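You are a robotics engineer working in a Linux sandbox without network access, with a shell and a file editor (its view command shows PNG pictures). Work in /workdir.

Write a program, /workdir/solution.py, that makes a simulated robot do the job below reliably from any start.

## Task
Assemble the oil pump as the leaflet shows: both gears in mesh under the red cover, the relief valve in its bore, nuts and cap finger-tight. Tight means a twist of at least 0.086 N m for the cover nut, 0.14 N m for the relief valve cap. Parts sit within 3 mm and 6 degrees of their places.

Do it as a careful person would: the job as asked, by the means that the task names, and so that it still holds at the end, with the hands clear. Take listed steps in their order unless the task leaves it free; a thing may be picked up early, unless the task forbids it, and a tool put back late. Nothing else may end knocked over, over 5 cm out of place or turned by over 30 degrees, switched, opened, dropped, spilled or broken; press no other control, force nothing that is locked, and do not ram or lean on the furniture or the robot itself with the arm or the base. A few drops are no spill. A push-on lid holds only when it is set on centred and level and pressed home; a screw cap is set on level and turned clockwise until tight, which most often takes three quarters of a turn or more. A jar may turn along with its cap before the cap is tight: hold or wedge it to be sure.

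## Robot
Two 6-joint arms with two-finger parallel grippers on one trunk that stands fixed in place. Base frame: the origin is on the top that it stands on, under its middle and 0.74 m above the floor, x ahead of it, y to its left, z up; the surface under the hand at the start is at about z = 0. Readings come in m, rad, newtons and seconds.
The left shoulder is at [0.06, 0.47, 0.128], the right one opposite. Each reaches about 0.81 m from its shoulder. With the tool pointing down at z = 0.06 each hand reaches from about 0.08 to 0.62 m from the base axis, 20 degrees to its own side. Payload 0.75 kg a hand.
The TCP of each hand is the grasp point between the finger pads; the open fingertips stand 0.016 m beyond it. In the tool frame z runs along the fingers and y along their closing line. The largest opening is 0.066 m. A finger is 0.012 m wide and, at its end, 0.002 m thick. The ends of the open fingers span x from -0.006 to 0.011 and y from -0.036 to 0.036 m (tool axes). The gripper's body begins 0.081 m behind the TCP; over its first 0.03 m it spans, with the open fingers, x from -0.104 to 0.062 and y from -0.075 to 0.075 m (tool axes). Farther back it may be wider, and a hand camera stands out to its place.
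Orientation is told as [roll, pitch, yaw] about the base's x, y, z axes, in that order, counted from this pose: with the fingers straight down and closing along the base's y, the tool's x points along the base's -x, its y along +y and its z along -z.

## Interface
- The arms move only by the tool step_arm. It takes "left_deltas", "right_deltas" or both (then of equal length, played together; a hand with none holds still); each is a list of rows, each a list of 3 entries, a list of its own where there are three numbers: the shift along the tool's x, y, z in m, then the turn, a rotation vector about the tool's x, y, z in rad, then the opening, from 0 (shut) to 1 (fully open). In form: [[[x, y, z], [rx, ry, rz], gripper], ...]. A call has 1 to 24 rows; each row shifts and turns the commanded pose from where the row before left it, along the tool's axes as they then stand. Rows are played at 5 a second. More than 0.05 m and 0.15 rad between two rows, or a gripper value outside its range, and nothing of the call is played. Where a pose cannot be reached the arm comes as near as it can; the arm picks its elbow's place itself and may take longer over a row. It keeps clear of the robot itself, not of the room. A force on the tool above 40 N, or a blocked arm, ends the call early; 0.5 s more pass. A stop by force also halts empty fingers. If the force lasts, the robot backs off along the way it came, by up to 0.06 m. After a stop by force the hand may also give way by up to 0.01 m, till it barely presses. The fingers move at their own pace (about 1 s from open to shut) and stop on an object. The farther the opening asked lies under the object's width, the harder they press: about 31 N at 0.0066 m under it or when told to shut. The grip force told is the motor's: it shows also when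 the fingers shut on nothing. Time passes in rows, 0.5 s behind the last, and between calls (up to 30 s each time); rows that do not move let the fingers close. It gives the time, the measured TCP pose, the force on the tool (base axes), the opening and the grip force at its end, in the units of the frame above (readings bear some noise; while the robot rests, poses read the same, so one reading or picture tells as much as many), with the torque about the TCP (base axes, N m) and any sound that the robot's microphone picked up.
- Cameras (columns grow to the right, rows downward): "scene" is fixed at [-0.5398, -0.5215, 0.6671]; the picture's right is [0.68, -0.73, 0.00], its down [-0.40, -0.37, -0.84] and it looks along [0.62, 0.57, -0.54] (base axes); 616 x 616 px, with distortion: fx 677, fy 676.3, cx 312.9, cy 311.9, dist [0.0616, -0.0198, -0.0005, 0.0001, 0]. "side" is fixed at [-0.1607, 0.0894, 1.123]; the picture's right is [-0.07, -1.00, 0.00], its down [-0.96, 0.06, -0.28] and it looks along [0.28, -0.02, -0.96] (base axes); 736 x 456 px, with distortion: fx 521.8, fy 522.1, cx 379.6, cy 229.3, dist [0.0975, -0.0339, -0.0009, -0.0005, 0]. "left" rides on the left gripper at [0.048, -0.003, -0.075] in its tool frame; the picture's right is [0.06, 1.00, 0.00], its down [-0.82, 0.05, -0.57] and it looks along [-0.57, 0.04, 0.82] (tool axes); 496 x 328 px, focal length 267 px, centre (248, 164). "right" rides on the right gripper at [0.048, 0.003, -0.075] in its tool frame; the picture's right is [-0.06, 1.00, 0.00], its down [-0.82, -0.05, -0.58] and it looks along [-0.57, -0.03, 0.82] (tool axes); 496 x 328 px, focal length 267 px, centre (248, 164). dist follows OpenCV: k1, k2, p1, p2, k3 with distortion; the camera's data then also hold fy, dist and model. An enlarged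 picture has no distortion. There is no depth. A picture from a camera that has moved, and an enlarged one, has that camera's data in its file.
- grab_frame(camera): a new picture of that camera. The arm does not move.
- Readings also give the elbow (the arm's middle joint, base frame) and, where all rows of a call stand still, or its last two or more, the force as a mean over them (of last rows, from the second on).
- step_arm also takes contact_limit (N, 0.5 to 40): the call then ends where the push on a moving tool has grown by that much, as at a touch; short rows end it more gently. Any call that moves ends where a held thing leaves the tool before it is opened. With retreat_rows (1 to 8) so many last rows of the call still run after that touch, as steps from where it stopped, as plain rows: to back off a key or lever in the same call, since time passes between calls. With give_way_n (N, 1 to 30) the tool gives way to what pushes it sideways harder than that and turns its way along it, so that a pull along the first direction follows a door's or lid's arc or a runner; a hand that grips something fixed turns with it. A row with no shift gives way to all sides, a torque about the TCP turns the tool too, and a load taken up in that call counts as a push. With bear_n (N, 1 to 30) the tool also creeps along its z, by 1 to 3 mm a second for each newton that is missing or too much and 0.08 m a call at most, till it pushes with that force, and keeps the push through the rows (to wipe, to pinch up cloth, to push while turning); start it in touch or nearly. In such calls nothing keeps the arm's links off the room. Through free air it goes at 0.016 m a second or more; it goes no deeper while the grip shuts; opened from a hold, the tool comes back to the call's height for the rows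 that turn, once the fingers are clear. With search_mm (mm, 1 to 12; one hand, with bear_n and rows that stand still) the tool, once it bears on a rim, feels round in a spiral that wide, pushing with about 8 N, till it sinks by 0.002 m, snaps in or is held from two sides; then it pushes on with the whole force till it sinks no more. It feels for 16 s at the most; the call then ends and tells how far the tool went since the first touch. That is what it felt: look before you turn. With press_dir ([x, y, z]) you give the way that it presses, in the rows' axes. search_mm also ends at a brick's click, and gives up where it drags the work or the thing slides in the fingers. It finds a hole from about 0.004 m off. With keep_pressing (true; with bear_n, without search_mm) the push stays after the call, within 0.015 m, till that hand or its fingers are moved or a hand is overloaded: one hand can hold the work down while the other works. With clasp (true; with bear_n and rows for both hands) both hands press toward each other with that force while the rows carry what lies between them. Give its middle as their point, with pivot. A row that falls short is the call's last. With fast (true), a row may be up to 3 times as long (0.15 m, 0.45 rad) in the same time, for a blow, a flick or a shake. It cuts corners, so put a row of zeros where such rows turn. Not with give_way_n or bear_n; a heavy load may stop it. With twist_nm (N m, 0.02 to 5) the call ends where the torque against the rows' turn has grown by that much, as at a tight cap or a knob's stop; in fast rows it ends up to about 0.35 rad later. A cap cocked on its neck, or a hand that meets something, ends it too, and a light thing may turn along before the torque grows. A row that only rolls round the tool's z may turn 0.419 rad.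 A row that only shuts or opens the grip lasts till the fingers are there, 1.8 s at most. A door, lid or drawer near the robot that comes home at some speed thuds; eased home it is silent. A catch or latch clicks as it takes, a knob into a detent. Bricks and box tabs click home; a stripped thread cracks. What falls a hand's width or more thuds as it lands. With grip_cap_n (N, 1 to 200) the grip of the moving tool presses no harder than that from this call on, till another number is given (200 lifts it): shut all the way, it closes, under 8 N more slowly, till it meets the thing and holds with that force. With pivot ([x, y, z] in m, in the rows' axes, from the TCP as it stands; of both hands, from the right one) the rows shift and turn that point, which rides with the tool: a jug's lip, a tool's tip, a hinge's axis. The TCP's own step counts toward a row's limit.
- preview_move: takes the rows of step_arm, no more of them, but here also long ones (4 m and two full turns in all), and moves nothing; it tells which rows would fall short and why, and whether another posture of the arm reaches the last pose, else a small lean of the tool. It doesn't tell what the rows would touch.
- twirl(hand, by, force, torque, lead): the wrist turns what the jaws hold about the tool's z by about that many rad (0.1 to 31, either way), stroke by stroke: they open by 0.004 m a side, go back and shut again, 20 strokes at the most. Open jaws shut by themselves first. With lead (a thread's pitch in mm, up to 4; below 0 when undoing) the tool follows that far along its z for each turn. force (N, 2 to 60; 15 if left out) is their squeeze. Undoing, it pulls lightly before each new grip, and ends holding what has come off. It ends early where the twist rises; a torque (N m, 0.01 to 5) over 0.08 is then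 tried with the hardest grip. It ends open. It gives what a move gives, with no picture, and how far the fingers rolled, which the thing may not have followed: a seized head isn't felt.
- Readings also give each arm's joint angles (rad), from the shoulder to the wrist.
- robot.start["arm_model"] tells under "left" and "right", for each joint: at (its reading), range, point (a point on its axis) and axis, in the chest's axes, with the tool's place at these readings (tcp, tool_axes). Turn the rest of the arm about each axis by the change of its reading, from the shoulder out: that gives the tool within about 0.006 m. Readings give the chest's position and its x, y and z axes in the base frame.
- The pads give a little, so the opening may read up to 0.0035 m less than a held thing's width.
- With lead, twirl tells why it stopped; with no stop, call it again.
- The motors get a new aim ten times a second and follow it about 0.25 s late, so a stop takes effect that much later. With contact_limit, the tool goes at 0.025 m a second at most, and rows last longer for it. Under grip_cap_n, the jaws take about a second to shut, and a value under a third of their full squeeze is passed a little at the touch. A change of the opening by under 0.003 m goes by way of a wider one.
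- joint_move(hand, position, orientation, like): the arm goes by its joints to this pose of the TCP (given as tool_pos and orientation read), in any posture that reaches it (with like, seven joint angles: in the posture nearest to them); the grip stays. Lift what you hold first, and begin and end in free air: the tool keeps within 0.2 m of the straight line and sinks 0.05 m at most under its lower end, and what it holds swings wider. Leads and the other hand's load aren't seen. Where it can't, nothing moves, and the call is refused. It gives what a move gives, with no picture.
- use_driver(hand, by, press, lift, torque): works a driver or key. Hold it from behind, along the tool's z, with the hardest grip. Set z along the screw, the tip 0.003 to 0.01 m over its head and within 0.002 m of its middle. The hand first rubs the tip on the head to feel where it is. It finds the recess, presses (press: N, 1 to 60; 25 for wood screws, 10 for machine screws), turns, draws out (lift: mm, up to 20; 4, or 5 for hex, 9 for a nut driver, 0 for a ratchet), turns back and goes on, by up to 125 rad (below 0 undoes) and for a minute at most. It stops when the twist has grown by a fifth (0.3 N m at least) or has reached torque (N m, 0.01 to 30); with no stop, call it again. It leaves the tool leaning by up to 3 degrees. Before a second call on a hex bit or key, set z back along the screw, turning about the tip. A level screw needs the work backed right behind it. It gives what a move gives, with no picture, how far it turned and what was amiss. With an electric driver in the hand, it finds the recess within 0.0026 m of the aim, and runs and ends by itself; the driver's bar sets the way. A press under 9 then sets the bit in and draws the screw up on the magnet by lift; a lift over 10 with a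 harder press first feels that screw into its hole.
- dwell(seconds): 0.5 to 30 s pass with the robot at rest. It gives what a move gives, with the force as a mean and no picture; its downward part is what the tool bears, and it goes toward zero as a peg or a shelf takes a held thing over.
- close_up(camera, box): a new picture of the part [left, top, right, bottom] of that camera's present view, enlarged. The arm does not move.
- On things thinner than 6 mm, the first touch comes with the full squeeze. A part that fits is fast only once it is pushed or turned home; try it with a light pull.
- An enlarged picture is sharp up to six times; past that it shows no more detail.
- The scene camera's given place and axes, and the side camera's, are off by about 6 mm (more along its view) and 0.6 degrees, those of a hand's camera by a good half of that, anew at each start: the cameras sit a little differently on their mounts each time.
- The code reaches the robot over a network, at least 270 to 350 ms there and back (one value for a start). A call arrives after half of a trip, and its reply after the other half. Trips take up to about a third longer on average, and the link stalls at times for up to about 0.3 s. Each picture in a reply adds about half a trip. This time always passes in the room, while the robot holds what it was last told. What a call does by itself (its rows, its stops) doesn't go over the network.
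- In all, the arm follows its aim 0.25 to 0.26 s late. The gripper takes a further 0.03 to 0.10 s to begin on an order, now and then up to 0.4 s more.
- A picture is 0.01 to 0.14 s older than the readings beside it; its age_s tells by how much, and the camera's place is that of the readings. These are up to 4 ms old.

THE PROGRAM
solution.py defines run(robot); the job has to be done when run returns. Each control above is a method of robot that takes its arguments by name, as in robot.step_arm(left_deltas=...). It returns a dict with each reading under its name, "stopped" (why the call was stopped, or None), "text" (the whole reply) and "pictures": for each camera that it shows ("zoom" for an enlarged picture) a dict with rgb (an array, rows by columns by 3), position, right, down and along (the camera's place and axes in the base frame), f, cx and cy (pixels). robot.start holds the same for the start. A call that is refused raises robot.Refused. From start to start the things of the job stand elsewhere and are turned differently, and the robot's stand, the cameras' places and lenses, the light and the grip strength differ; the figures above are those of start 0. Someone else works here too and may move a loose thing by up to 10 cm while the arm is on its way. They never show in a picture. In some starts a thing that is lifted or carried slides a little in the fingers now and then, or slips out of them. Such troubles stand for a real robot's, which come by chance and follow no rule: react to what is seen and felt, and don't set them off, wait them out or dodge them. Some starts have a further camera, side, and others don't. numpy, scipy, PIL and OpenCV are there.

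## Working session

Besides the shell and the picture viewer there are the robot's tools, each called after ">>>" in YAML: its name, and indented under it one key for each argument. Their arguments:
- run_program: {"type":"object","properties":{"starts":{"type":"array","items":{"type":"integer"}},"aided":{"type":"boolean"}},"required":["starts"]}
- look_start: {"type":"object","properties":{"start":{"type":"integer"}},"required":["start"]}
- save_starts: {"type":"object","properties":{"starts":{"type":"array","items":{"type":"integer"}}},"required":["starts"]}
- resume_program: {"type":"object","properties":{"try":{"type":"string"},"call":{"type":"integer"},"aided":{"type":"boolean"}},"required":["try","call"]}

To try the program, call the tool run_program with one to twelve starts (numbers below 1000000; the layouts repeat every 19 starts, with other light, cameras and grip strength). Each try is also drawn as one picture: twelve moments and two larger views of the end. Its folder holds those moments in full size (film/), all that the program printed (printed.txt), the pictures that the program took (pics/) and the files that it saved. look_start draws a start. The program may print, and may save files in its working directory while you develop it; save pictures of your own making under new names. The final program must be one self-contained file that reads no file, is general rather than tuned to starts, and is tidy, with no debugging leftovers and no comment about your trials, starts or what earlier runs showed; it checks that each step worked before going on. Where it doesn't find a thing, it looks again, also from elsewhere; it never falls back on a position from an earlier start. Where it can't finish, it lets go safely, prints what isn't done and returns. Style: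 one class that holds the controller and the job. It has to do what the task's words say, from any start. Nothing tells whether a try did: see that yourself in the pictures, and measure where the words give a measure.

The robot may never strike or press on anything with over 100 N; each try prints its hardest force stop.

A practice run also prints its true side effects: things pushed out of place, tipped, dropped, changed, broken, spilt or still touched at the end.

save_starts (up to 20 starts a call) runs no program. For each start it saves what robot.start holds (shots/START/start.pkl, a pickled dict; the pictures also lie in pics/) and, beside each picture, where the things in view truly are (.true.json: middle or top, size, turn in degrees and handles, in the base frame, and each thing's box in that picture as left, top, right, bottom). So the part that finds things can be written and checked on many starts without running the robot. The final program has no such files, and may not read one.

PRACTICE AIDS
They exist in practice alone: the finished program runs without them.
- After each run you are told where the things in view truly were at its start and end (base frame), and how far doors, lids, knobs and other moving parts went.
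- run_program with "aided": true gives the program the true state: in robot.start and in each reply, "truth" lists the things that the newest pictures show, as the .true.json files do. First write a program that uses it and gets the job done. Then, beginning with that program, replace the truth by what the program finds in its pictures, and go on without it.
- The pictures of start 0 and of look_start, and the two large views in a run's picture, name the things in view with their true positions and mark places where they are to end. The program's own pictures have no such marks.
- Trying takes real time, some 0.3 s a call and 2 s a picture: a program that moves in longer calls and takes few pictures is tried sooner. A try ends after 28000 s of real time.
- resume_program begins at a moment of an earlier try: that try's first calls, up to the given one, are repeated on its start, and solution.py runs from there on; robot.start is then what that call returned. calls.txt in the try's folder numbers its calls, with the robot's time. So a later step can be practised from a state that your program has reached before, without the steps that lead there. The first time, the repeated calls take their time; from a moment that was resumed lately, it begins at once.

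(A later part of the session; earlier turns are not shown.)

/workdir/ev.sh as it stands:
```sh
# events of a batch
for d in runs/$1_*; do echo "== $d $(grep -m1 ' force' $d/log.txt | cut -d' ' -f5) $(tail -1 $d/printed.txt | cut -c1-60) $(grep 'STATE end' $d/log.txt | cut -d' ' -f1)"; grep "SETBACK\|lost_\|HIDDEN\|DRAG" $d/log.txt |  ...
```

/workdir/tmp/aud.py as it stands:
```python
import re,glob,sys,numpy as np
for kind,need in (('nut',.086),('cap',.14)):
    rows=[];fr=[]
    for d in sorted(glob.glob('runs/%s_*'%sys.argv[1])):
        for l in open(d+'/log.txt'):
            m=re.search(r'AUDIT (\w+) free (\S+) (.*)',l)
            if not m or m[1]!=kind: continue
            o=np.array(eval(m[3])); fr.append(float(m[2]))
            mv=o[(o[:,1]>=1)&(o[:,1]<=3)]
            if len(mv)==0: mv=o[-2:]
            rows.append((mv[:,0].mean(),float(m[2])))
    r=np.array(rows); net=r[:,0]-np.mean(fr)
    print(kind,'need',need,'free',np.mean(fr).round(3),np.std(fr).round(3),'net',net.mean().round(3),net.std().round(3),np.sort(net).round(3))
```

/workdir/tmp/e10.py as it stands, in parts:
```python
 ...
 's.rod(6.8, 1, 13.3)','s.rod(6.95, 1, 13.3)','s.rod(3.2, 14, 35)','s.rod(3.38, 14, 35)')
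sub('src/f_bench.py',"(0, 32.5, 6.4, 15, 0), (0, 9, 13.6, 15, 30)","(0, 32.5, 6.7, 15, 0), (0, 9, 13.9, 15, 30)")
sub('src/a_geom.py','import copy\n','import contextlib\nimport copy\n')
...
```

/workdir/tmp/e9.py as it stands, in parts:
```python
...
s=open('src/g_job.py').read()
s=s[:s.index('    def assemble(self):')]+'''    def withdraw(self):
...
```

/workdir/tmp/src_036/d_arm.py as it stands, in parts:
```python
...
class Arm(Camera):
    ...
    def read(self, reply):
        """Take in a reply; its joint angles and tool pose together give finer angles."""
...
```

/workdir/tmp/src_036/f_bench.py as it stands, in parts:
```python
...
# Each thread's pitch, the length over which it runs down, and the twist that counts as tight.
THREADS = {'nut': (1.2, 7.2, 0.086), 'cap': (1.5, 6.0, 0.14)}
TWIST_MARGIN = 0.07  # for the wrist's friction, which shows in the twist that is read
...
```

```bash
cd /workdir && grep -n -B2 -A2 "TWIST_MARGIN" src/*.py && python3 - <<'E'
import re
p='src/f_bench.py'; s=open(p).read()
i=s.index("THREADS = {"); print(repr(s[i-200:i+200]))
E
```

```text
src/f_bench.py-15-# Each thread's pitch, the length over which it runs down, and the twist that counts as tight.
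src/f_bench.py-16-THREADS = {'nut': (1.2, 7.2, 0.086), 'cap': (1.5, 6.0, 0.14)}
src/f_bench.py:17:TWIST_MARGIN = 0.07  # for the wrist's friction, which shows in the twist that is read
src/f_bench.py-18-# The leaflet's steps: the part, its seat in the body's frame, and how far over that it engages.
src/f_bench.py-19-STEPS = [('drive', upright(-POCKET_X, 0, POCKET_Z - TEETH_Z0), 22),
--
src/g_job.py-692-            turned += step
src/g_job.py-693-            twists.append(self.roll(arm, step, 2))
src/g_job.py:694:            snug = np.mean(twists[-4:]) >= tight + TWIST_MARGIN
src/g_job.py-695-            self.log('inch', self.to_turn - turned, 'twist', twists[-1], 'lag', (arm.command - arm.q)[5], 'gap', arm.gap)  #DBG
src/g_job.py-696-        self.to_turn -= turned
"egrees it falls upright.\nRELEASES = {**RESTS, 'nut': (0, 20, 40, 90, 105, 180), 'cap': (0, 15, 90, 180)}\n# Each thread's pitch, the length over which it runs down, and the twist that counts as tight.\nTHREADS = {'nut': (1.2, 7.2, 0.086), 'cap': (1.5, 6.0, 0.14)}\nTWIST_MARGIN = 0.07  # for the wrist's friction, which shows in the twist that is read\n# The leaflet's steps: the part, its seat in the bo"
```

```bash
cd /workdir && python3 - <<'E'
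p='src/f_bench.py'; s=open(p).read()
a="""# Each thread's pitch, the length over which it runs down, and the twist that counts as tight.
THREADS = {'nut': (1.2, 7.2, 0.086), 'cap': (1.5, 6.0, 0.14)}
TWIST_MARGIN = 0.07  # for the wrist's friction, which shows in the twist that is read
"""
b="""# Each thread's pitch, the length over which it runs down, and the twist that is read when it is
# tight: the one asked for, and a margin for the wrist's friction and the reading's noise.
THREADS = {'nut': (1.2, 7.2, 0.086 + 0.1), 'cap': (1.5, 6.0, 0.14 + 0.07)}
"""
assert a in s; open(p,'w').write(s.replace(a,b))
p='src/g_job.py'; s=open(p).read()
a=">= tight + TWIST_MARGIN"; assert a in s; open(p,'w').write(s.replace(a,">= tight"))
E
sh fin.sh; python3 tmp/lint.py solution.py; diff solution.py tmp/good_036.py; cp solution.py tmp/cand_038.py; sh mk.sh audit.py
```

```text
unused globals {'run'}
eye unused {'q'}
solve unused {'landmark'}
rested unused {'share'}
unused attrs set()
self attrs not defined {'LEAST_STEP', 'LOAD_FRICTION', 'GIVE', 'JOINTS', 'FRICTION', 'DROOP', 'CELL', 'BINS'}
1104,1106c1104,1106
< # Each thread's pitch, the length over which it runs down, and the twist that is read when it is
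< # tight: the one asked for, and a margin for the wrist's friction and the reading's noise.
< THREADS = {'nut': (1.2, 7.2, 0.086 + 0.1), 'cap': (1.5, 6.0, 0.14 + 0.07)}
---
> # Each thread's pitch, the length over which it runs down, and the twist that counts as tight.
> THREADS = {'nut': (1.2, 7.2, 0.086), 'cap': (1.5, 6.0, 0.14)}
> TWIST_MARGIN = 0.07  # for the wrist's friction, which shows in the twist that is read
2103c2103
<             snug = np.mean(twists[-4:]) >= tight
---
>             snug = np.mean(twists[-4:]) >= tight + TWIST_MARGIN
```

>>> run_program:
  starts: [111,112,113,130,140,141,142,143,148,149,154,155]
  aided: true

```text
start 111: the program ran to its end; ended at 1243 s after 720 calls; force stops 0; side effects: none; picture: runs/038_start111/film.png
truly, at the start (base frame, m): oil pump body middle [0.147, -0.063, 0.039], turned 174.0 degrees; drive gear middle [0.028, -0.13, 0.035], turned -3.0 degrees; idler gear middle [0.22, -0.378, 0.025], turned 162.0 degrees; pump cover middle [0.217, -0.2, 0.013], turned 15.0 degrees; relief plunger middle [0.289, 0.049, 0.018], turned 157.0 degrees; relief spring middle [0.019, 0.075, 0.014], turned 88.0 degrees; cover nut middle [0.115, 0.102, 0.006], turned -16.0 degrees; cover nut middle [0.174, 0.275, 0.006], turned -115.0 degrees; relief valve cap middle [0.168, 0.148, 0.017], turned 9.0 degrees; door lever middle [0.511, -0.672, 0.281], turned to -0.0 degrees (shut 0.0, open 40.0)
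truly, at the end (base frame, m): oil pump body middle [0.146, -0.068, 0.039], turned 170.0 degrees; drive gear middle [0.165, -0.06, 0.047], turned 64.0 degrees; idler gear middle [0.131, -0.054, 0.037], turned 150.0 degrees; pump cover middle [0.148, -0.057, 0.061], turned 169.0 degrees; relief plunger middle [0.139, -0.106, 0.052], turned -59.0 degrees; relief spring middle [0.139, -0.106, 0.062], turned 80.0 degrees; cover nut middle [0.196, -0.066, 0.067], turned -126.0 degrees; cover nut middle [0.1, -0.048, 0.067], turned -102.0 degrees; relief valve cap middle [0.139, -0.106, 0.065], turned 130.0 degrees; door lever middle [0.511, -0.672, 0.281], turned to -0.0 degrees (shut 0.0, open 40.0)
truly, parts that move: door lever turns from 0 (shut) to 40 (open) degrees: -0 at the start, -0 to -0 on the way, -0 at the end
The oil pump is assembled.

start 112: the program ran to its end; ended at 1325 s after 781 calls; force stops 0; side effects: none; picture: runs/038_start112/film.png
truly, at the start (base frame, m): oil pump body middle [0.121, -0.161, 0.039], turned 156.0 degrees; drive gear middle [0.098, 0.16, 0.018], turned -96.0 degrees; idler gear middle [0.157, 0.283, 0.025], turned 51.0 degrees; pump cover middle [0.048, 0.21, 0.013], turned -116.0 degrees; relief plunger middle [0.202, -0.018, 0.018], turned 38.0 degrees; relief spring middle [0.081, 0.051, 0.014], turned -156.0 degrees; cover nut middle [0.234, -0.239, 0.006], turned -1.0 degrees; cover nut middle [0.201, -0.407, 0.006], turned 93.0 degrees; relief valve cap middle [0.213, -0.304, 0.017], turned -87.0 degrees; duct tape middle [0.5, -0.45, 0.024], turned -78.0 degrees; leaflet middle [0.391, -0.085, 0.133], turned -100.0 degrees
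truly, at the end (base frame, m): oil pump body middle [0.119, -0.172, 0.039], turned 152.0 degrees; drive gear middle [0.14, -0.17, 0.047], turned 32.0 degrees; idler gear middle [0.109, -0.153, 0.037], turned -34.0 degrees; pump cover middle [0.124, -0.161, 0.061], turned 152.0 degrees; relief plunger middle [0.101, -0.205, 0.052], turned 39.0 degrees; relief spring middle [0.101, -0.205, 0.062], turned -117.0 degrees; cover nut middle [0.081, -0.138, 0.067], turned 120.0 degrees; cover nut middle [0.168, -0.184, 0.067], turned -167.0 degrees; relief valve cap middle [0.101, -0.205, 0.065], turned 7.0 degrees; duct tape middle [0.5, -0.45, 0.024], turned -78.0 degrees; leaflet middle [0.391, -0.085, 0.133], turned -100.0 degrees
The oil pump is assembled.

start 113: the program ran to its end; ended at 1351 s after 762 calls; force stops 0; side effects: none; picture: runs/038_start113/film.png
truly, at the start (base frame, m): oil pump body middle [0.236, 0.107, 0.039], turned 83.0 degrees; drive gear middle [0.107, -0.017, 0.035], turned 92.0 degrees; idler gear middle [0.221, 0.411, 0.025], turned -96.0 degrees; pump cover middle [0.049, 0.327, 0.013], turned 33.0 degrees; relief plunger middle [0.135, -0.1, 0.018], turned 71.0 degrees; relief spring middle [-0.001, -0.163, 0.014], turned 48.0 degrees; cover nut middle [0.241, -0.292, 0.006], turned 48.0 degrees; cover nut middle [0.089, -0.251, 0.006], turned 167.0 degrees; relief valve cap middle [0.116, -0.341, 0.017], turned 83.0 degrees; leaflet middle [0.415, 0.158, 0.133], turned -90.0 degrees; duct tape middle [0.5, -0.35, 0.024], turned -78.0 degrees
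truly, at the end (base frame, m): oil pump body middle [0.233, 0.112, 0.039], turned 81.0 degrees; drive gear middle [0.242, 0.093, 0.047], turned -161.0 degrees; idler gear middle [0.247, 0.127, 0.037], turned -162.0 degrees; pump cover middle [0.245, 0.11, 0.061], turned 81.0 degrees; relief plunger middle [0.195, 0.118, 0.052], turned 4.0 degrees; relief spring middle [0.194, 0.118, 0.062], turned 160.0 degrees; cover nut middle [0.251, 0.159, 0.067], turned 80.0 degrees; cover nut middle [0.237, 0.062, 0.067], turned -118.0 degrees; relief valve cap middle [0.195, 0.118, 0.065], turned -128.0 degrees; duct tape middle [0.5, -0.35, 0.024], turned -78.0 degrees; leaflet middle [0.415, 0.158, 0.133], turned -90.0 degrees
The oil pump is assembled.

start 130: the program ran to its end; ended at 1332 s after 756 calls; force stops 0; side effects: none; picture: runs/038_start130/film.png
truly, at the start (base frame, m): oil pump body middle [0.147, -0.063, 0.039], turned 174.0 degrees; drive gear middle [0.028, -0.13, 0.035], turned -3.0 degrees; idler gear middle [0.22, -0.378, 0.025], turned 162.0 degrees; pump cover middle [0.217, -0.2, 0.013], turned 15.0 degrees; relief plunger middle [0.289, 0.049, 0.018], turned 157.0 degrees; relief spring middle [0.019, 0.075, 0.014], turned 88.0 degrees; cover nut middle [0.115, 0.102, 0.006], turned -16.0 degrees; cover nut middle [0.174, 0.275, 0.006], turned -115.0 degrees; relief valve cap middle [0.168, 0.148, 0.017], turned 9.0 degrees
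truly, at the end (base frame, m): oil pump body middle [0.145, -0.072, 0.039], turned 169.0 degrees; drive gear middle [0.165, -0.063, 0.047], turned 64.0 degrees; idler gear middle [0.13, -0.057, 0.037], turned 4.0 degrees; pump cover middle [0.147, -0.06, 0.061], turned 169.0 degrees; relief plunger middle [0.138, -0.11, 0.052], turned -76.0 degrees; relief spring middle [0.139, -0.11, 0.062], turned 77.0 degrees; cover nut middle [0.099, -0.051, 0.067], turned 16.0 degrees; cover nut middle [0.196, -0.07, 0.067], turned 109.0 degrees; relief valve cap middle [0.138, -0.109, 0.065], turned 110.0 degrees; door lever middle [0.511, -0.672, 0.281], turned to -0.0 degrees (shut 0.0, open 40.0)
truly, parts that move: door lever turns from 0 (shut) to 40 (open) degrees: -0 at the start, -0 to -0 on the way, -0 at the end
The oil pump is assembled.

start 140: the program ran to its end; ended at 1239 s after 772 calls; force stops 0; side effects: none; picture: runs/038_start140/film.png
truly, at the start (base frame, m): oil pump body middle [0.124, 0.108, 0.039], turned -84.0 degrees; drive gear middle [0.103, -0.03, 0.035], turned -17.0 degrees; idler gear middle [0.249, 0.239, 0.025], turned 165.0 degrees; pump cover middle [0.046, 0.316, 0.013], turned -1.0 degrees; relief plunger middle [0.32, -0.282, 0.018], turned -134.0 degrees; relief spring middle [0.297, 0.083, 0.014], turned 173.0 degrees; cover nut middle [0.142, -0.159, 0.006], turned -72.0 degrees; cover nut middle [0.183, -0.017, 0.006], turned 153.0 degrees; relief valve cap middle [0.233, -0.088, 0.017], turned -20.0 degrees; leaflet middle [0.432, 0.009, 0.133], turned -93.0 degrees; duct tape middle [0.5, -0.35, 0.024], turned -78.0 degrees
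truly, at the end (base frame, m): oil pump body middle [0.123, 0.116, 0.039], turned -88.0 degrees; drive gear middle [0.11, 0.133, 0.047], turned -88.0 degrees; idler gear middle [0.112, 0.097, 0.037], turned -106.0 degrees; pump cover middle [0.111, 0.115, 0.061], turned -88.0 degrees; relief plunger middle [0.161, 0.117, 0.052], turned 166.0 degrees; relief spring middle [0.161, 0.116, 0.062], turned -171.0 degrees; cover nut middle [0.109, 0.164, 0.067], turned 135.0 degrees; cover nut middle [0.113, 0.066, 0.067], turned -96.0 degrees; relief valve cap middle [0.161, 0.117, 0.065], turned 23.0 degrees; duct tape middle [0.5, -0.35, 0.024], turned -78.0 degrees
The oil pump is assembled.

start 141: the program ran to its end; ended at 1286 s after 797 calls; force stops 0; side effects: none; picture: runs/038_start141/film.png
truly, at the start (base frame, m): oil pump body middle [0.133, -0.013, 0.039], turned -176.0 degrees; drive gear middle [0.031, -0.327, 0.028], turned -179.0 degrees; idler gear middle [0.161, -0.123, 0.025], turned -94.0 degrees; pump cover middle [0.203, -0.274, 0.013], turned 35.0 degrees; relief plunger middle [0.025, -0.104, 0.018], turned -116.0 degrees; relief spring middle [0.104, 0.257, 0.014], turned 96.0 degrees; cover nut middle [0.247, 0.09, 0.006], turned -126.0 degrees; cover nut middle [0.198, 0.348, 0.006], turned 70.0 degrees; relief valve cap middle [0.114, 0.121, 0.017], turned -137.0 degrees
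truly, at the end (base frame, m): oil pump body middle [0.131, -0.007, 0.039], turned 179.0 degrees; drive gear middle [0.148, 0.004, 0.047], turned 73.0 degrees; idler gear middle [0.113, 0.004, 0.037], turned -129.0 degrees; pump cover middle [0.13, 0.004, 0.061], turned 178.0 degrees; relief plunger middle [0.13, -0.046, 0.052], turned 4.0 degrees; relief spring middle [0.13, -0.046, 0.062], turned -133.0 degrees; cover nut middle [0.18, 0.003, 0.067], turned 113.0 degrees; cover nut middle [0.082, 0.005, 0.067], turned 68.0 degrees; relief valve cap middle [0.129, -0.046, 0.065], turned 4.0 degrees
The oil pump is assembled.

start 142: the program ran to its end; ended at 1358 s after 705 calls; force stops 0; side effects: none; picture: runs/038_start142/film.png
truly, at the start (base frame, m): oil pump body middle [0.052, -0.165, 0.039], turned 16.0 degrees; drive gear middle [0.25, 0.159, 0.035], turned -86.0 degrees; idler gear middle [0.14, 0.105, 0.025], turned -156.0 degrees; pump cover middle [0.139, 0.334, 0.013], turned 96.0 degrees; relief plunger middle [0.163, -0.27, 0.018], turned -125.0 degrees; relief spring middle [0.026, -0.307, 0.014], turned -66.0 degrees; cover nut middle [0.217, -0.024, 0.006], turned 146.0 degrees; cover nut middle [0.228, -0.092, 0.006], turned -35.0 degrees; relief valve cap middle [0.158, -0.051, 0.017], turned -8.0 degrees; duct tape middle [0.5, -0.35, 0.024], turned -78.0 degrees
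truly, at the end (base frame, m): oil pump body middle [0.053, -0.173, 0.039], turned 13.0 degrees; drive gear middle [0.039, -0.188, 0.047], turned -151.0 degrees; idler gear middle [0.073, -0.18, 0.037], turned -56.0 degrees; pump cover middle [0.055, -0.184, 0.061], turned 13.0 degrees; relief plunger middle [0.044, -0.135, 0.052], turned 131.0 degrees; relief spring middle [0.044, -0.135, 0.062], turned 130.0 degrees; cover nut middle [0.103, -0.173, 0.067], turned -143.0 degrees; cover nut middle [0.008, -0.195, 0.067], turned 170.0 degrees; relief valve cap middle [0.008, -0.075, 0.014], turned -85.0 degrees
Not done: cap; no hand can take the cap.
AttributeError("'NoneType' object has no attribute 'width' and no __dict__ for setting new attributes")

start 143: the program ran to its end; ended at 1273 s after 767 calls; force stops 0; side effects: none; picture: runs/038_start143/film.png
truly, at the start (base frame, m): oil pump body middle [0.172, 0.052, 0.039], turned -84.0 degrees; drive gear middle [0.111, 0.313, 0.02], turned 88.0 degrees; idler gear middle [0.313, 0.318, 0.025], turned 16.0 degrees; pump cover middle [0.079, 0.215, 0.013], turned 165.0 degrees; relief plunger middle [0.028, -0.277, 0.018], turned -177.0 degrees; relief spring middle [0.207, -0.072, 0.014], turned -75.0 degrees; cover nut middle [0.052, -0.096, 0.006], turned 31.0 degrees; cover nut middle [0.158, -0.234, 0.006], turned -33.0 degrees; relief valve cap middle [0.11, -0.349, 0.017], turned 127.0 degrees; leaflet middle [0.382, -0.086, 0.133], turned -89.0 degrees; duct tape middle [0.5, -0.4, 0.024], turned -78.0 degrees
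truly, at the end (base frame, m): oil pump body middle [0.169, 0.052, 0.039], turned -92.0 degrees; drive gear middle [0.158, 0.069, 0.047], turned 43.0 degrees; pump cover middle [0.158, 0.052, 0.061], turned -91.0 degrees; relief plunger middle [0.208, 0.051, 0.052], turned -107.0 degrees; relief spring middle [0.208, 0.051, 0.062], turned 40.0 degrees; cover nut middle [0.159, 0.101, 0.067], turned 7.0 degrees; cover nut middle [0.157, 0.003, 0.067], turned -82.0 degrees; relief valve cap middle [0.208, 0.051, 0.065], turned -106.0 degrees; duct tape middle [0.5, -0.4, 0.024], turned -78.0 degrees; leaflet middle [0.382, -0.086, 0.133], turned -89.0 degrees
The oil pump is assembled.

start 148: the program ran to its end; ended at 1268 s after 775 calls; force stops 0; side effects: none; picture: runs/038_start148/film.png
truly, at the start (base frame, m): oil pump body middle [0.139, 0.136, 0.039], turned -126.0 degrees; drive gear middle [0.102, 0.312, 0.02], turned 98.0 degrees; idler gear middle [0.273, 0.376, 0.025], turned 24.0 degrees; pump cover middle [0.014, 0.3, 0.013], turned 97.0 degrees; relief plunger middle [0.172, -0.053, 0.018], turned 124.0 degrees; relief spring middle [-0.005, -0.179, 0.014], turned 25.0 degrees; cover nut middle [0.108, -0.008, 0.006], turned -121.0 degrees; cover nut middle [0.04, -0.093, 0.006], turned -117.0 degrees; relief valve cap middle [0.066, -0.267, 0.017], turned -18.0 degrees; leaflet middle [0.445, 0.03, 0.133], turned -87.0 degrees; duct tape middle [0.5, -0.35, 0.024], turned -78.0 degrees
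truly, at the end (base frame, m): oil pump body middle [0.138, 0.141, 0.039], turned -130.0 degrees; drive gear middle [0.14, 0.162, 0.047], turned -25.0 degrees; idler gear middle [0.118, 0.135, 0.037], turned 71.0 degrees; pump cover middle [0.129, 0.148, 0.061], turned -130.0 degrees; relief plunger middle [0.168, 0.116, 0.052], turned -6.0 degrees; relief spring middle [0.168, 0.117, 0.062], turned -170.0 degrees; cover nut middle [0.098, 0.111, 0.067], turned -106.0 degrees; cover nut middle [0.16, 0.186, 0.067], turned 151.0 degrees; relief valve cap middle [0.167, 0.117, 0.065], turned -172.0 degrees; duct tape middle [0.5, -0.35, 0.024], turned -78.0 degrees
The oil pump is assembled.

start 149: the program ran to its end; ended at 1267 s after 753 calls; force stops 0; side effects: none; picture: runs/038_start149/film.png
truly, at the start (base frame, m): oil pump body middle [0.147, -0.063, 0.039], turned 174.0 degrees; drive gear middle [0.028, -0.13, 0.035], turned -3.0 degrees; idler gear middle [0.22, -0.378, 0.025], turned 162.0 degrees; pump cover middle [0.217, -0.2, 0.013], turned 15.0 degrees; relief plunger middle [0.289, 0.049, 0.018], turned 157.0 degrees; relief spring middle [0.019, 0.075, 0.014], turned 88.0 degrees; cover nut middle [0.115, 0.102, 0.006], turned -16.0 degrees; cover nut middle [0.174, 0.275, 0.006], turned -115.0 degrees; relief valve cap middle [0.168, 0.148, 0.017], turned 9.0 degrees; door lever middle [0.511, -0.672, 0.281], turned to -0.0 degrees (shut 0.0, open 40.0)
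truly, at the end (base frame, m): oil pump body middle [0.146, -0.072, 0.039], turned 172.0 degrees; drive gear middle [0.165, -0.063, 0.047], turned -114.0 degrees; idler gear middle [0.13, -0.058, 0.037], turned 152.0 degrees; pump cover middle [0.147, -0.06, 0.061], turned 172.0 degrees; relief plunger middle [0.14, -0.11, 0.052], turned -59.0 degrees; relief spring middle [0.141, -0.111, 0.062], turned 80.0 degrees; cover nut middle [0.196, -0.068, 0.067], turned -128.0 degrees; cover nut middle [0.099, -0.054, 0.067], turned -118.0 degrees; relief valve cap middle [0.14, -0.11, 0.065], turned 130.0 degrees; door lever middle [0.511, -0.672, 0.281], turned to -0.0 degrees (shut 0.0, open 40.0)
truly, parts that move: door lever turns from 0 (shut) to 40 (open) degrees: -0 at the start, -0 to -0 on the way, -0 at the end
The oil pump is assembled.

start 154: the program ran to its end; ended at 1253 s after 723 calls; force stops 0; side effects: none; picture: runs/038_start154/film.png
truly, at the start (base frame, m): oil pump body middle [0.203, -0.011, 0.039], turned 114.0 degrees; drive gear middle [0.118, -0.195, 0.035], turned -60.0 degrees; idler gear middle [0.182, 0.279, 0.025], turned -37.0 degrees; pump cover middle [0.092, 0.167, 0.013], turned -32.0 degrees; relief plunger middle [0.318, -0.403, 0.018], turned -127.0 degrees; relief spring middle [0.215, -0.137, 0.014], turned 153.0 degrees; cover nut middle [0.05, -0.102, 0.006], turned 62.0 degrees; cover nut middle [0.067, -0.255, 0.006], turned -72.0 degrees; relief valve cap middle [0.274, -0.123, 0.017], turned -3.0 degrees; leaflet middle [0.44, -0.085, 0.133], turned -92.0 degrees; duct tape middle [0.5, -0.45, 0.024], turned -78.0 degrees
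truly, at the end (base frame, m): oil pump body middle [0.2, -0.011, 0.039], turned 109.0 degrees; drive gear middle [0.217, -0.024, 0.047], turned -74.0 degrees; idler gear middle [0.205, 0.009, 0.037], turned -50.0 degrees; pump cover middle [0.211, -0.008, 0.061], turned 109.0 degrees; relief plunger middle [0.164, -0.024, 0.052], turned -109.0 degrees; relief spring middle [0.164, -0.024, 0.062], turned 125.0 degrees; cover nut middle [0.195, 0.039, 0.067], turned 29.0 degrees; cover nut middle [0.227, -0.054, 0.067], turned -104.0 degrees; relief valve cap middle [0.164, -0.024, 0.065], turned -159.0 degrees; duct tape middle [0.5, -0.45, 0.024], turned -78.0 degrees; leaflet middle [0.44, -0.085, 0.133], turned -92.0 degrees
The oil pump is assembled.

start 155: the program ran to its end; ended at 1260 s after 737 calls; force stops 0; side effects: none; picture: runs/038_start155/film.png
truly, at the start (base frame, m): oil pump body middle [0.094, -0.198, 0.039], turned 147.0 degrees; drive gear middle [0.085, -0.016, 0.035], turned 67.0 degrees; idler gear middle [0.236, 0.399, 0.025], turned 71.0 degrees; pump cover middle [0.129, 0.204, 0.013], turned 170.0 degrees; relief plunger middle [0.272, -0.032, 0.018], turned 49.0 degrees; relief spring middle [0.143, -0.085, 0.014], turned -3.0 degrees; cover nut middle [0.119, -0.362, 0.006], turned 52.0 degrees; cover nut middle [0.39, -0.204, 0.006], turned 2.0 degrees; relief valve cap middle [0.235, 0.025, 0.017], turned -41.0 degrees; leaflet middle [0.447, 0.059, 0.133], turned -80.0 degrees; duct tape middle [0.5, -0.35, 0.024], turned -78.0 degrees
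truly, at the end (base frame, m): oil pump body middle [0.093, -0.205, 0.039], turned 142.0 degrees; drive gear middle [0.113, -0.206, 0.047], turned -172.0 degrees; pump cover middle [0.1, -0.195, 0.061], turned 143.0 degrees; relief plunger middle [0.069, -0.235, 0.052], turned 37.0 degrees; relief spring middle [0.07, -0.235, 0.062], turned -13.0 degrees; cover nut middle [0.061, -0.166, 0.067], turned -70.0 degrees; cover nut middle [0.138, -0.226, 0.067], turned -145.0 degrees; relief valve cap middle [0.069, -0.235, 0.065], turned -48.0 degrees; duct tape middle [0.5, -0.35, 0.024], turned -78.0 degrees; leaflet middle [0.447, 0.059, 0.133], turned -80.0 degrees
The oil pump is assembled.
```

```bash
cd /workdir && cp tmp/good_036.py solution.py; python3 tmp/aud.py 038; sh ev.sh 038 20 | grep -v glimpse; n=$(grep -n "SETBACK" runs/038_start142/log.txt | head -1 | cut -d: -f1); grep -n "cap" runs/038_start142/log.txt | cut -c1-220 | head -70
```

```text
nut need 0.086 free 0.024 0.016 net 0.157 0.032 [0.089 0.11  0.129 0.13  0.133 0.135 0.139 0.14  0.141 0.142 0.146 0.148
 0.149 0.15  0.151 0.168 0.169 0.176 0.188 0.197 0.2   0.201 0.213 0.216]
cap need 0.14 free 0.025 0.012 net 0.235 0.021 [0.197 0.21  0.224 0.228 0.229 0.23  0.239 0.243 0.252 0.258 0.273]
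== runs/038_start111 32.1 The oil pump is assembled. 590:1060/1487
121:241/390 SETBACK the right arm was stopped: stopped in row 8 (right hand): the held thing left the tool; the commande
== runs/038_start112 20.5 The oil pump is assembled. 632:1119/1584
== runs/038_start113 21.1 The oil pump is assembled. 608:1138/1661
== runs/038_start130 32.2 The oil pump is assembled. 624:1148/1588
82:171/326 #38 lost_idler share 0.047 557 T [ 222.9  -373.43    3.11] yaw 25.6 tilt 1.0 lm 7
84:171/331 SETBACK the idler was not where it had been
95:204/374 SETBACK the right arm was stopped: stopped in row 8 (right hand): the held thing left the tool; the commanded
108:237/411 SETBACK a pose is out of the reach of the right arm
133:292/472 #52 lost_idler share 0.447 535 T [ 256.59 -129.55    2.89] yaw -119.1 tilt 41.6 lm None
== runs/038_start140 32.8 The oil pump is assembled. 622:1037/1456
429:724/1057 #104 lost_plunger share 0.117 213 T [ 23.52 328.62   0.52] yaw 0.3 tilt 3.7 lm 9
439:724/1078 SETBACK the plunger was not where it had been
== runs/038_start141 28.7 The oil pump is assembled. 633:1052/1535
== runs/038_start142 21.9 AttributeError("'NoneType' object has no attribute 'width' a 584:1202/1741
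523:912/1284 SETBACK the right arm was stopped: stopped in row 10 (right hand): the held thing left the tool; the comman
533:918/1322 SETBACK no hand can take the cap
536:918/1350 SETBACK no hand can take the cap
539:918/1377 SETBACK no hand can take the cap
542:918/1402 SETBACK no hand can take the cap
545:918/1428 SETBACK no hand can take the cap
548:918/1452 SETBACK no hand can take the cap
551:918/1477 SETBACK no hand can take the cap
554:918/1508 SETBACK no hand can take the cap
557:918/1534 SETBACK no hand can take the cap
560:918/1561 SETBACK no hand can take the cap
563:918/1590 SETBACK no hand can take the cap
566:918/1613 SETBACK no hand can take the cap
569:918/1637 SETBACK no hand can take the cap
572:918/1663 SETBACK no hand can take the cap
575:918/1688 SETBACK no hand can take the cap
578:918/1711 SETBACK no hand can take the cap
581:918/1736 SETBACK no hand can take the cap
== runs/038_start143 28.9 The oil pump is assembled. 612:1061/1557
72:166/343 #28 lost_drive share 0.387 727 T [ 61.24 128.08   3.43] yaw 84.7 tilt 43.8 lm None
176:362/546 #60 lost_nut share 0.055 417 T [ 179.13 -221.65   -1.06] yaw 34.7 tilt 4.4 lm 3
178:362/549 SETBACK the nut was not where it had been
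== runs/038_start148 32.1 The oil pump is assembled. 630:1072/1523
508:871/1224 #128 lost_cap share 0.108 463 T [  49.65 -274.82   -6.6 ] yaw 46.4 tilt 5.9 lm 7
510:871/1227 SETBACK the cap was not where it had been
538:920/1275 SETBACK the cap did not go in
== runs/038_start149 32.3 The oil pump is assembled. 614:1080/1484
52:127/284 #29 lost_drive share 0.127 653 T [  16.31 -142.6    -7.56] yaw -159.2 tilt 5.5 lm 8
54:127/301 SETBACK the drive was not where it had been
59:151/315 SETBACK a pose is out of the reach of the right arm
== runs/038_start154 33.5 The oil pump is assembled. 571:1036/1543
468:869/1287 #122 lost_cap share 0.062 373 T [ 269.79 -132.16    2.74] yaw 52.0 tilt 3.2 lm 9
470:869/1290 SETBACK the cap was not where it had been
== runs/038_start155 22.1 The oil pump is assembled. 578:1038/1460
9:1:0/1     TRUE cap [158. -51.   0.] -8.0 0
34:17:8/181 #9 found_cap share 0.947 379 T [158.27 -51.88  -0.04] yaw 52.4 tilt 0.0 lm 8
44:26:64/252 #14 look_cap share 0.87 485 T [160.31 -48.59  -0.34] yaw 52.5 tilt 0.0 lm 8
62:45:107/293 #26 look_cap share 0.84 486 T [157.75 -51.74  -0.23] yaw 52.4 tilt 0.0 lm 8
604:510:889/1263 PLAN cap right 0.0 lean 0.0 direct True
606:512:896/1268 #132 look_cap share 0.832 381 T [158.42 -51.79  -0.65] yaw 52.3 tilt 0.0 lm 8
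608:515:900/1271 #133 look_cap share 0.86 407 T [158.31 -51.92  -0.66] yaw 52.0 tilt 0.0 lm 8
611:520:906/1277     TRUE cap [158. -50.   0.] -8.0 0
613:520:906/1277 #134 held_cap share 0.755 400 T [158.13 -51.76  -0.89] yaw 52.4 tilt 0.5 lm None
614:522:909/1280     TRUE cap [158. -50.  23.] -8.0 0
616:522:909/1280 #135 held_cap share 0.792 399 T [158.56 -51.47  22.15] yaw 52.5 tilt 0.4 lm None
618:526:918/1288 SEARCH cap
619:527:918/1289     TRUE cap [  8. -75.   0.] -85.0 90
620:530:918/1295 #136 found_cap share 0.837 520 T [ -8.69 -77.03  13.54] yaw 94.9 tilt 89.8 lm None
622:530:918/1310 SEARCH cap
623:533:918/1322 #137 found_cap share 0.832 519 T [ -8.68 -77.04  13.53] yaw 94.9 tilt 89.8 lm None
625:533:918/1322 SETBACK no hand can take the cap
626:533:918/1335 SEARCH cap
627:536:918/1350 #138 found_cap share 0.838 519 T [ -8.68 -77.04  13.53] yaw 94.9 tilt 89.8 lm None
629:536:918/1350 SETBACK no hand can take the cap
630:536:918/1363 SEARCH cap
631:539:918/1377 #139 found_cap share 0.836 519 T [ -8.68 -77.03  13.54] yaw 94.9 tilt 89.8 lm None
633:539:918/1377 SETBACK no hand can take the cap
634:539:918/1389 SEARCH cap
635:542:918/1402 #140 found_cap share 0.836 519 T [ -8.69 -77.04  13.53] yaw 94.9 tilt 89.8 lm None
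637:542:918/1402 SETBACK no hand can take the cap
638:542:918/1414 SEARCH cap
639:545:918/1428 #141 found_cap share 0.837 521 T [ -8.69 -77.03  13.54] yaw 94.9 tilt 89.8 lm None
641:545:918/1428 SETBACK no hand can take the cap
642:545:918/1441 SEARCH cap
643:548:918/1452 #142 found_cap share 0.827 521 T [ -8.69 -77.03  13.54] yaw 94.9 tilt 89.8 lm None
645:548:918/1452 SETBACK no hand can take the cap
646:548:918/1465 SEARCH cap
647:551:918/1477 #143 found_cap share 0.827 521 T [ -8.69 -77.03  13.54] yaw 94.9 tilt 89.8 lm None
649:551:918/1477 SETBACK no hand can take the cap
650:551:918/1490 SEARCH cap
651:554:918/1508 #144 found_cap share 0.837 521 T [ -8.69 -77.03  13.54] yaw 94.9 tilt 89.8 lm None
653:554:918/1508 SETBACK no hand can take the cap
654:554:918/1520 SEARCH cap
655:557:918/1534 #145 found_cap share 0.831 521 T [ -8.69 -77.03  13.54] yaw 94.9 tilt 89.8 lm None
657:557:918/1534 SETBACK no hand can take the cap
658:557:918/1548 SEARCH cap
659:560:918/1561 #146 found_cap share 0.836 519 T [ -8.68 -77.04  13.53] yaw 94.9 tilt 89.8 lm None
661:560:918/1561 SETBACK no hand can take the cap
662:560:918/1575 SEARCH cap
663:563:918/1590 #147 found_cap share 0.831 521 T [ -8.69 -77.02  13.54] yaw 94.9 tilt 89.8 lm None
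665:563:918/1590 SETBACK no hand can take the cap
666:563:918/1602 SEARCH cap
667:566:918/1613 #148 found_cap share 0.825 519 T [ -8.69 -77.05  13.53] yaw 94.9 tilt 89.8 lm None
669:566:918/1613 SETBACK no hand can take the cap
670:566:918/1627 SEARCH cap
671:569:918/1637 #149 found_cap share 0.831 521 T [ -8.68 -77.03  13.54] yaw 94.9 tilt 89.8 lm None
673:569:918/1637 SETBACK no hand can take the cap
674:569:918/1651 SEARCH cap
675:572:918/1663 #150 found_cap share 0.835 521 T [ -8.68 -77.03  13.54] yaw 94.9 tilt 89.8 lm None
677:572:918/1663 SETBACK no hand can take the cap
678:572:918/1676 SEARCH cap
679:575:918/1688 #151 found_cap share 0.837 521 T [ -8.68 -77.03  13.55] yaw 94.9 tilt 89.8 lm None
681:575:918/1688 SETBACK no hand can take the cap
682:575:918/1701 SEARCH cap
683:578:918/1711 #152 found_cap share 0.838 519 T [ -8.68 -77.04  13.53] yaw 94.9 tilt 89.8 lm None
685:578:918/1711 SETBACK no hand can take the cap
686:578:918/1725 SEARCH cap
687:581:918/1736 #153 found_cap share 0.809 519 T [ -8.67 -77.03  13.54] yaw 95.0 tilt 89.8 lm None
689:581:918/1736 SETBACK no hand can take the cap
707:<run_path>.Setback: no hand can take the cap
```

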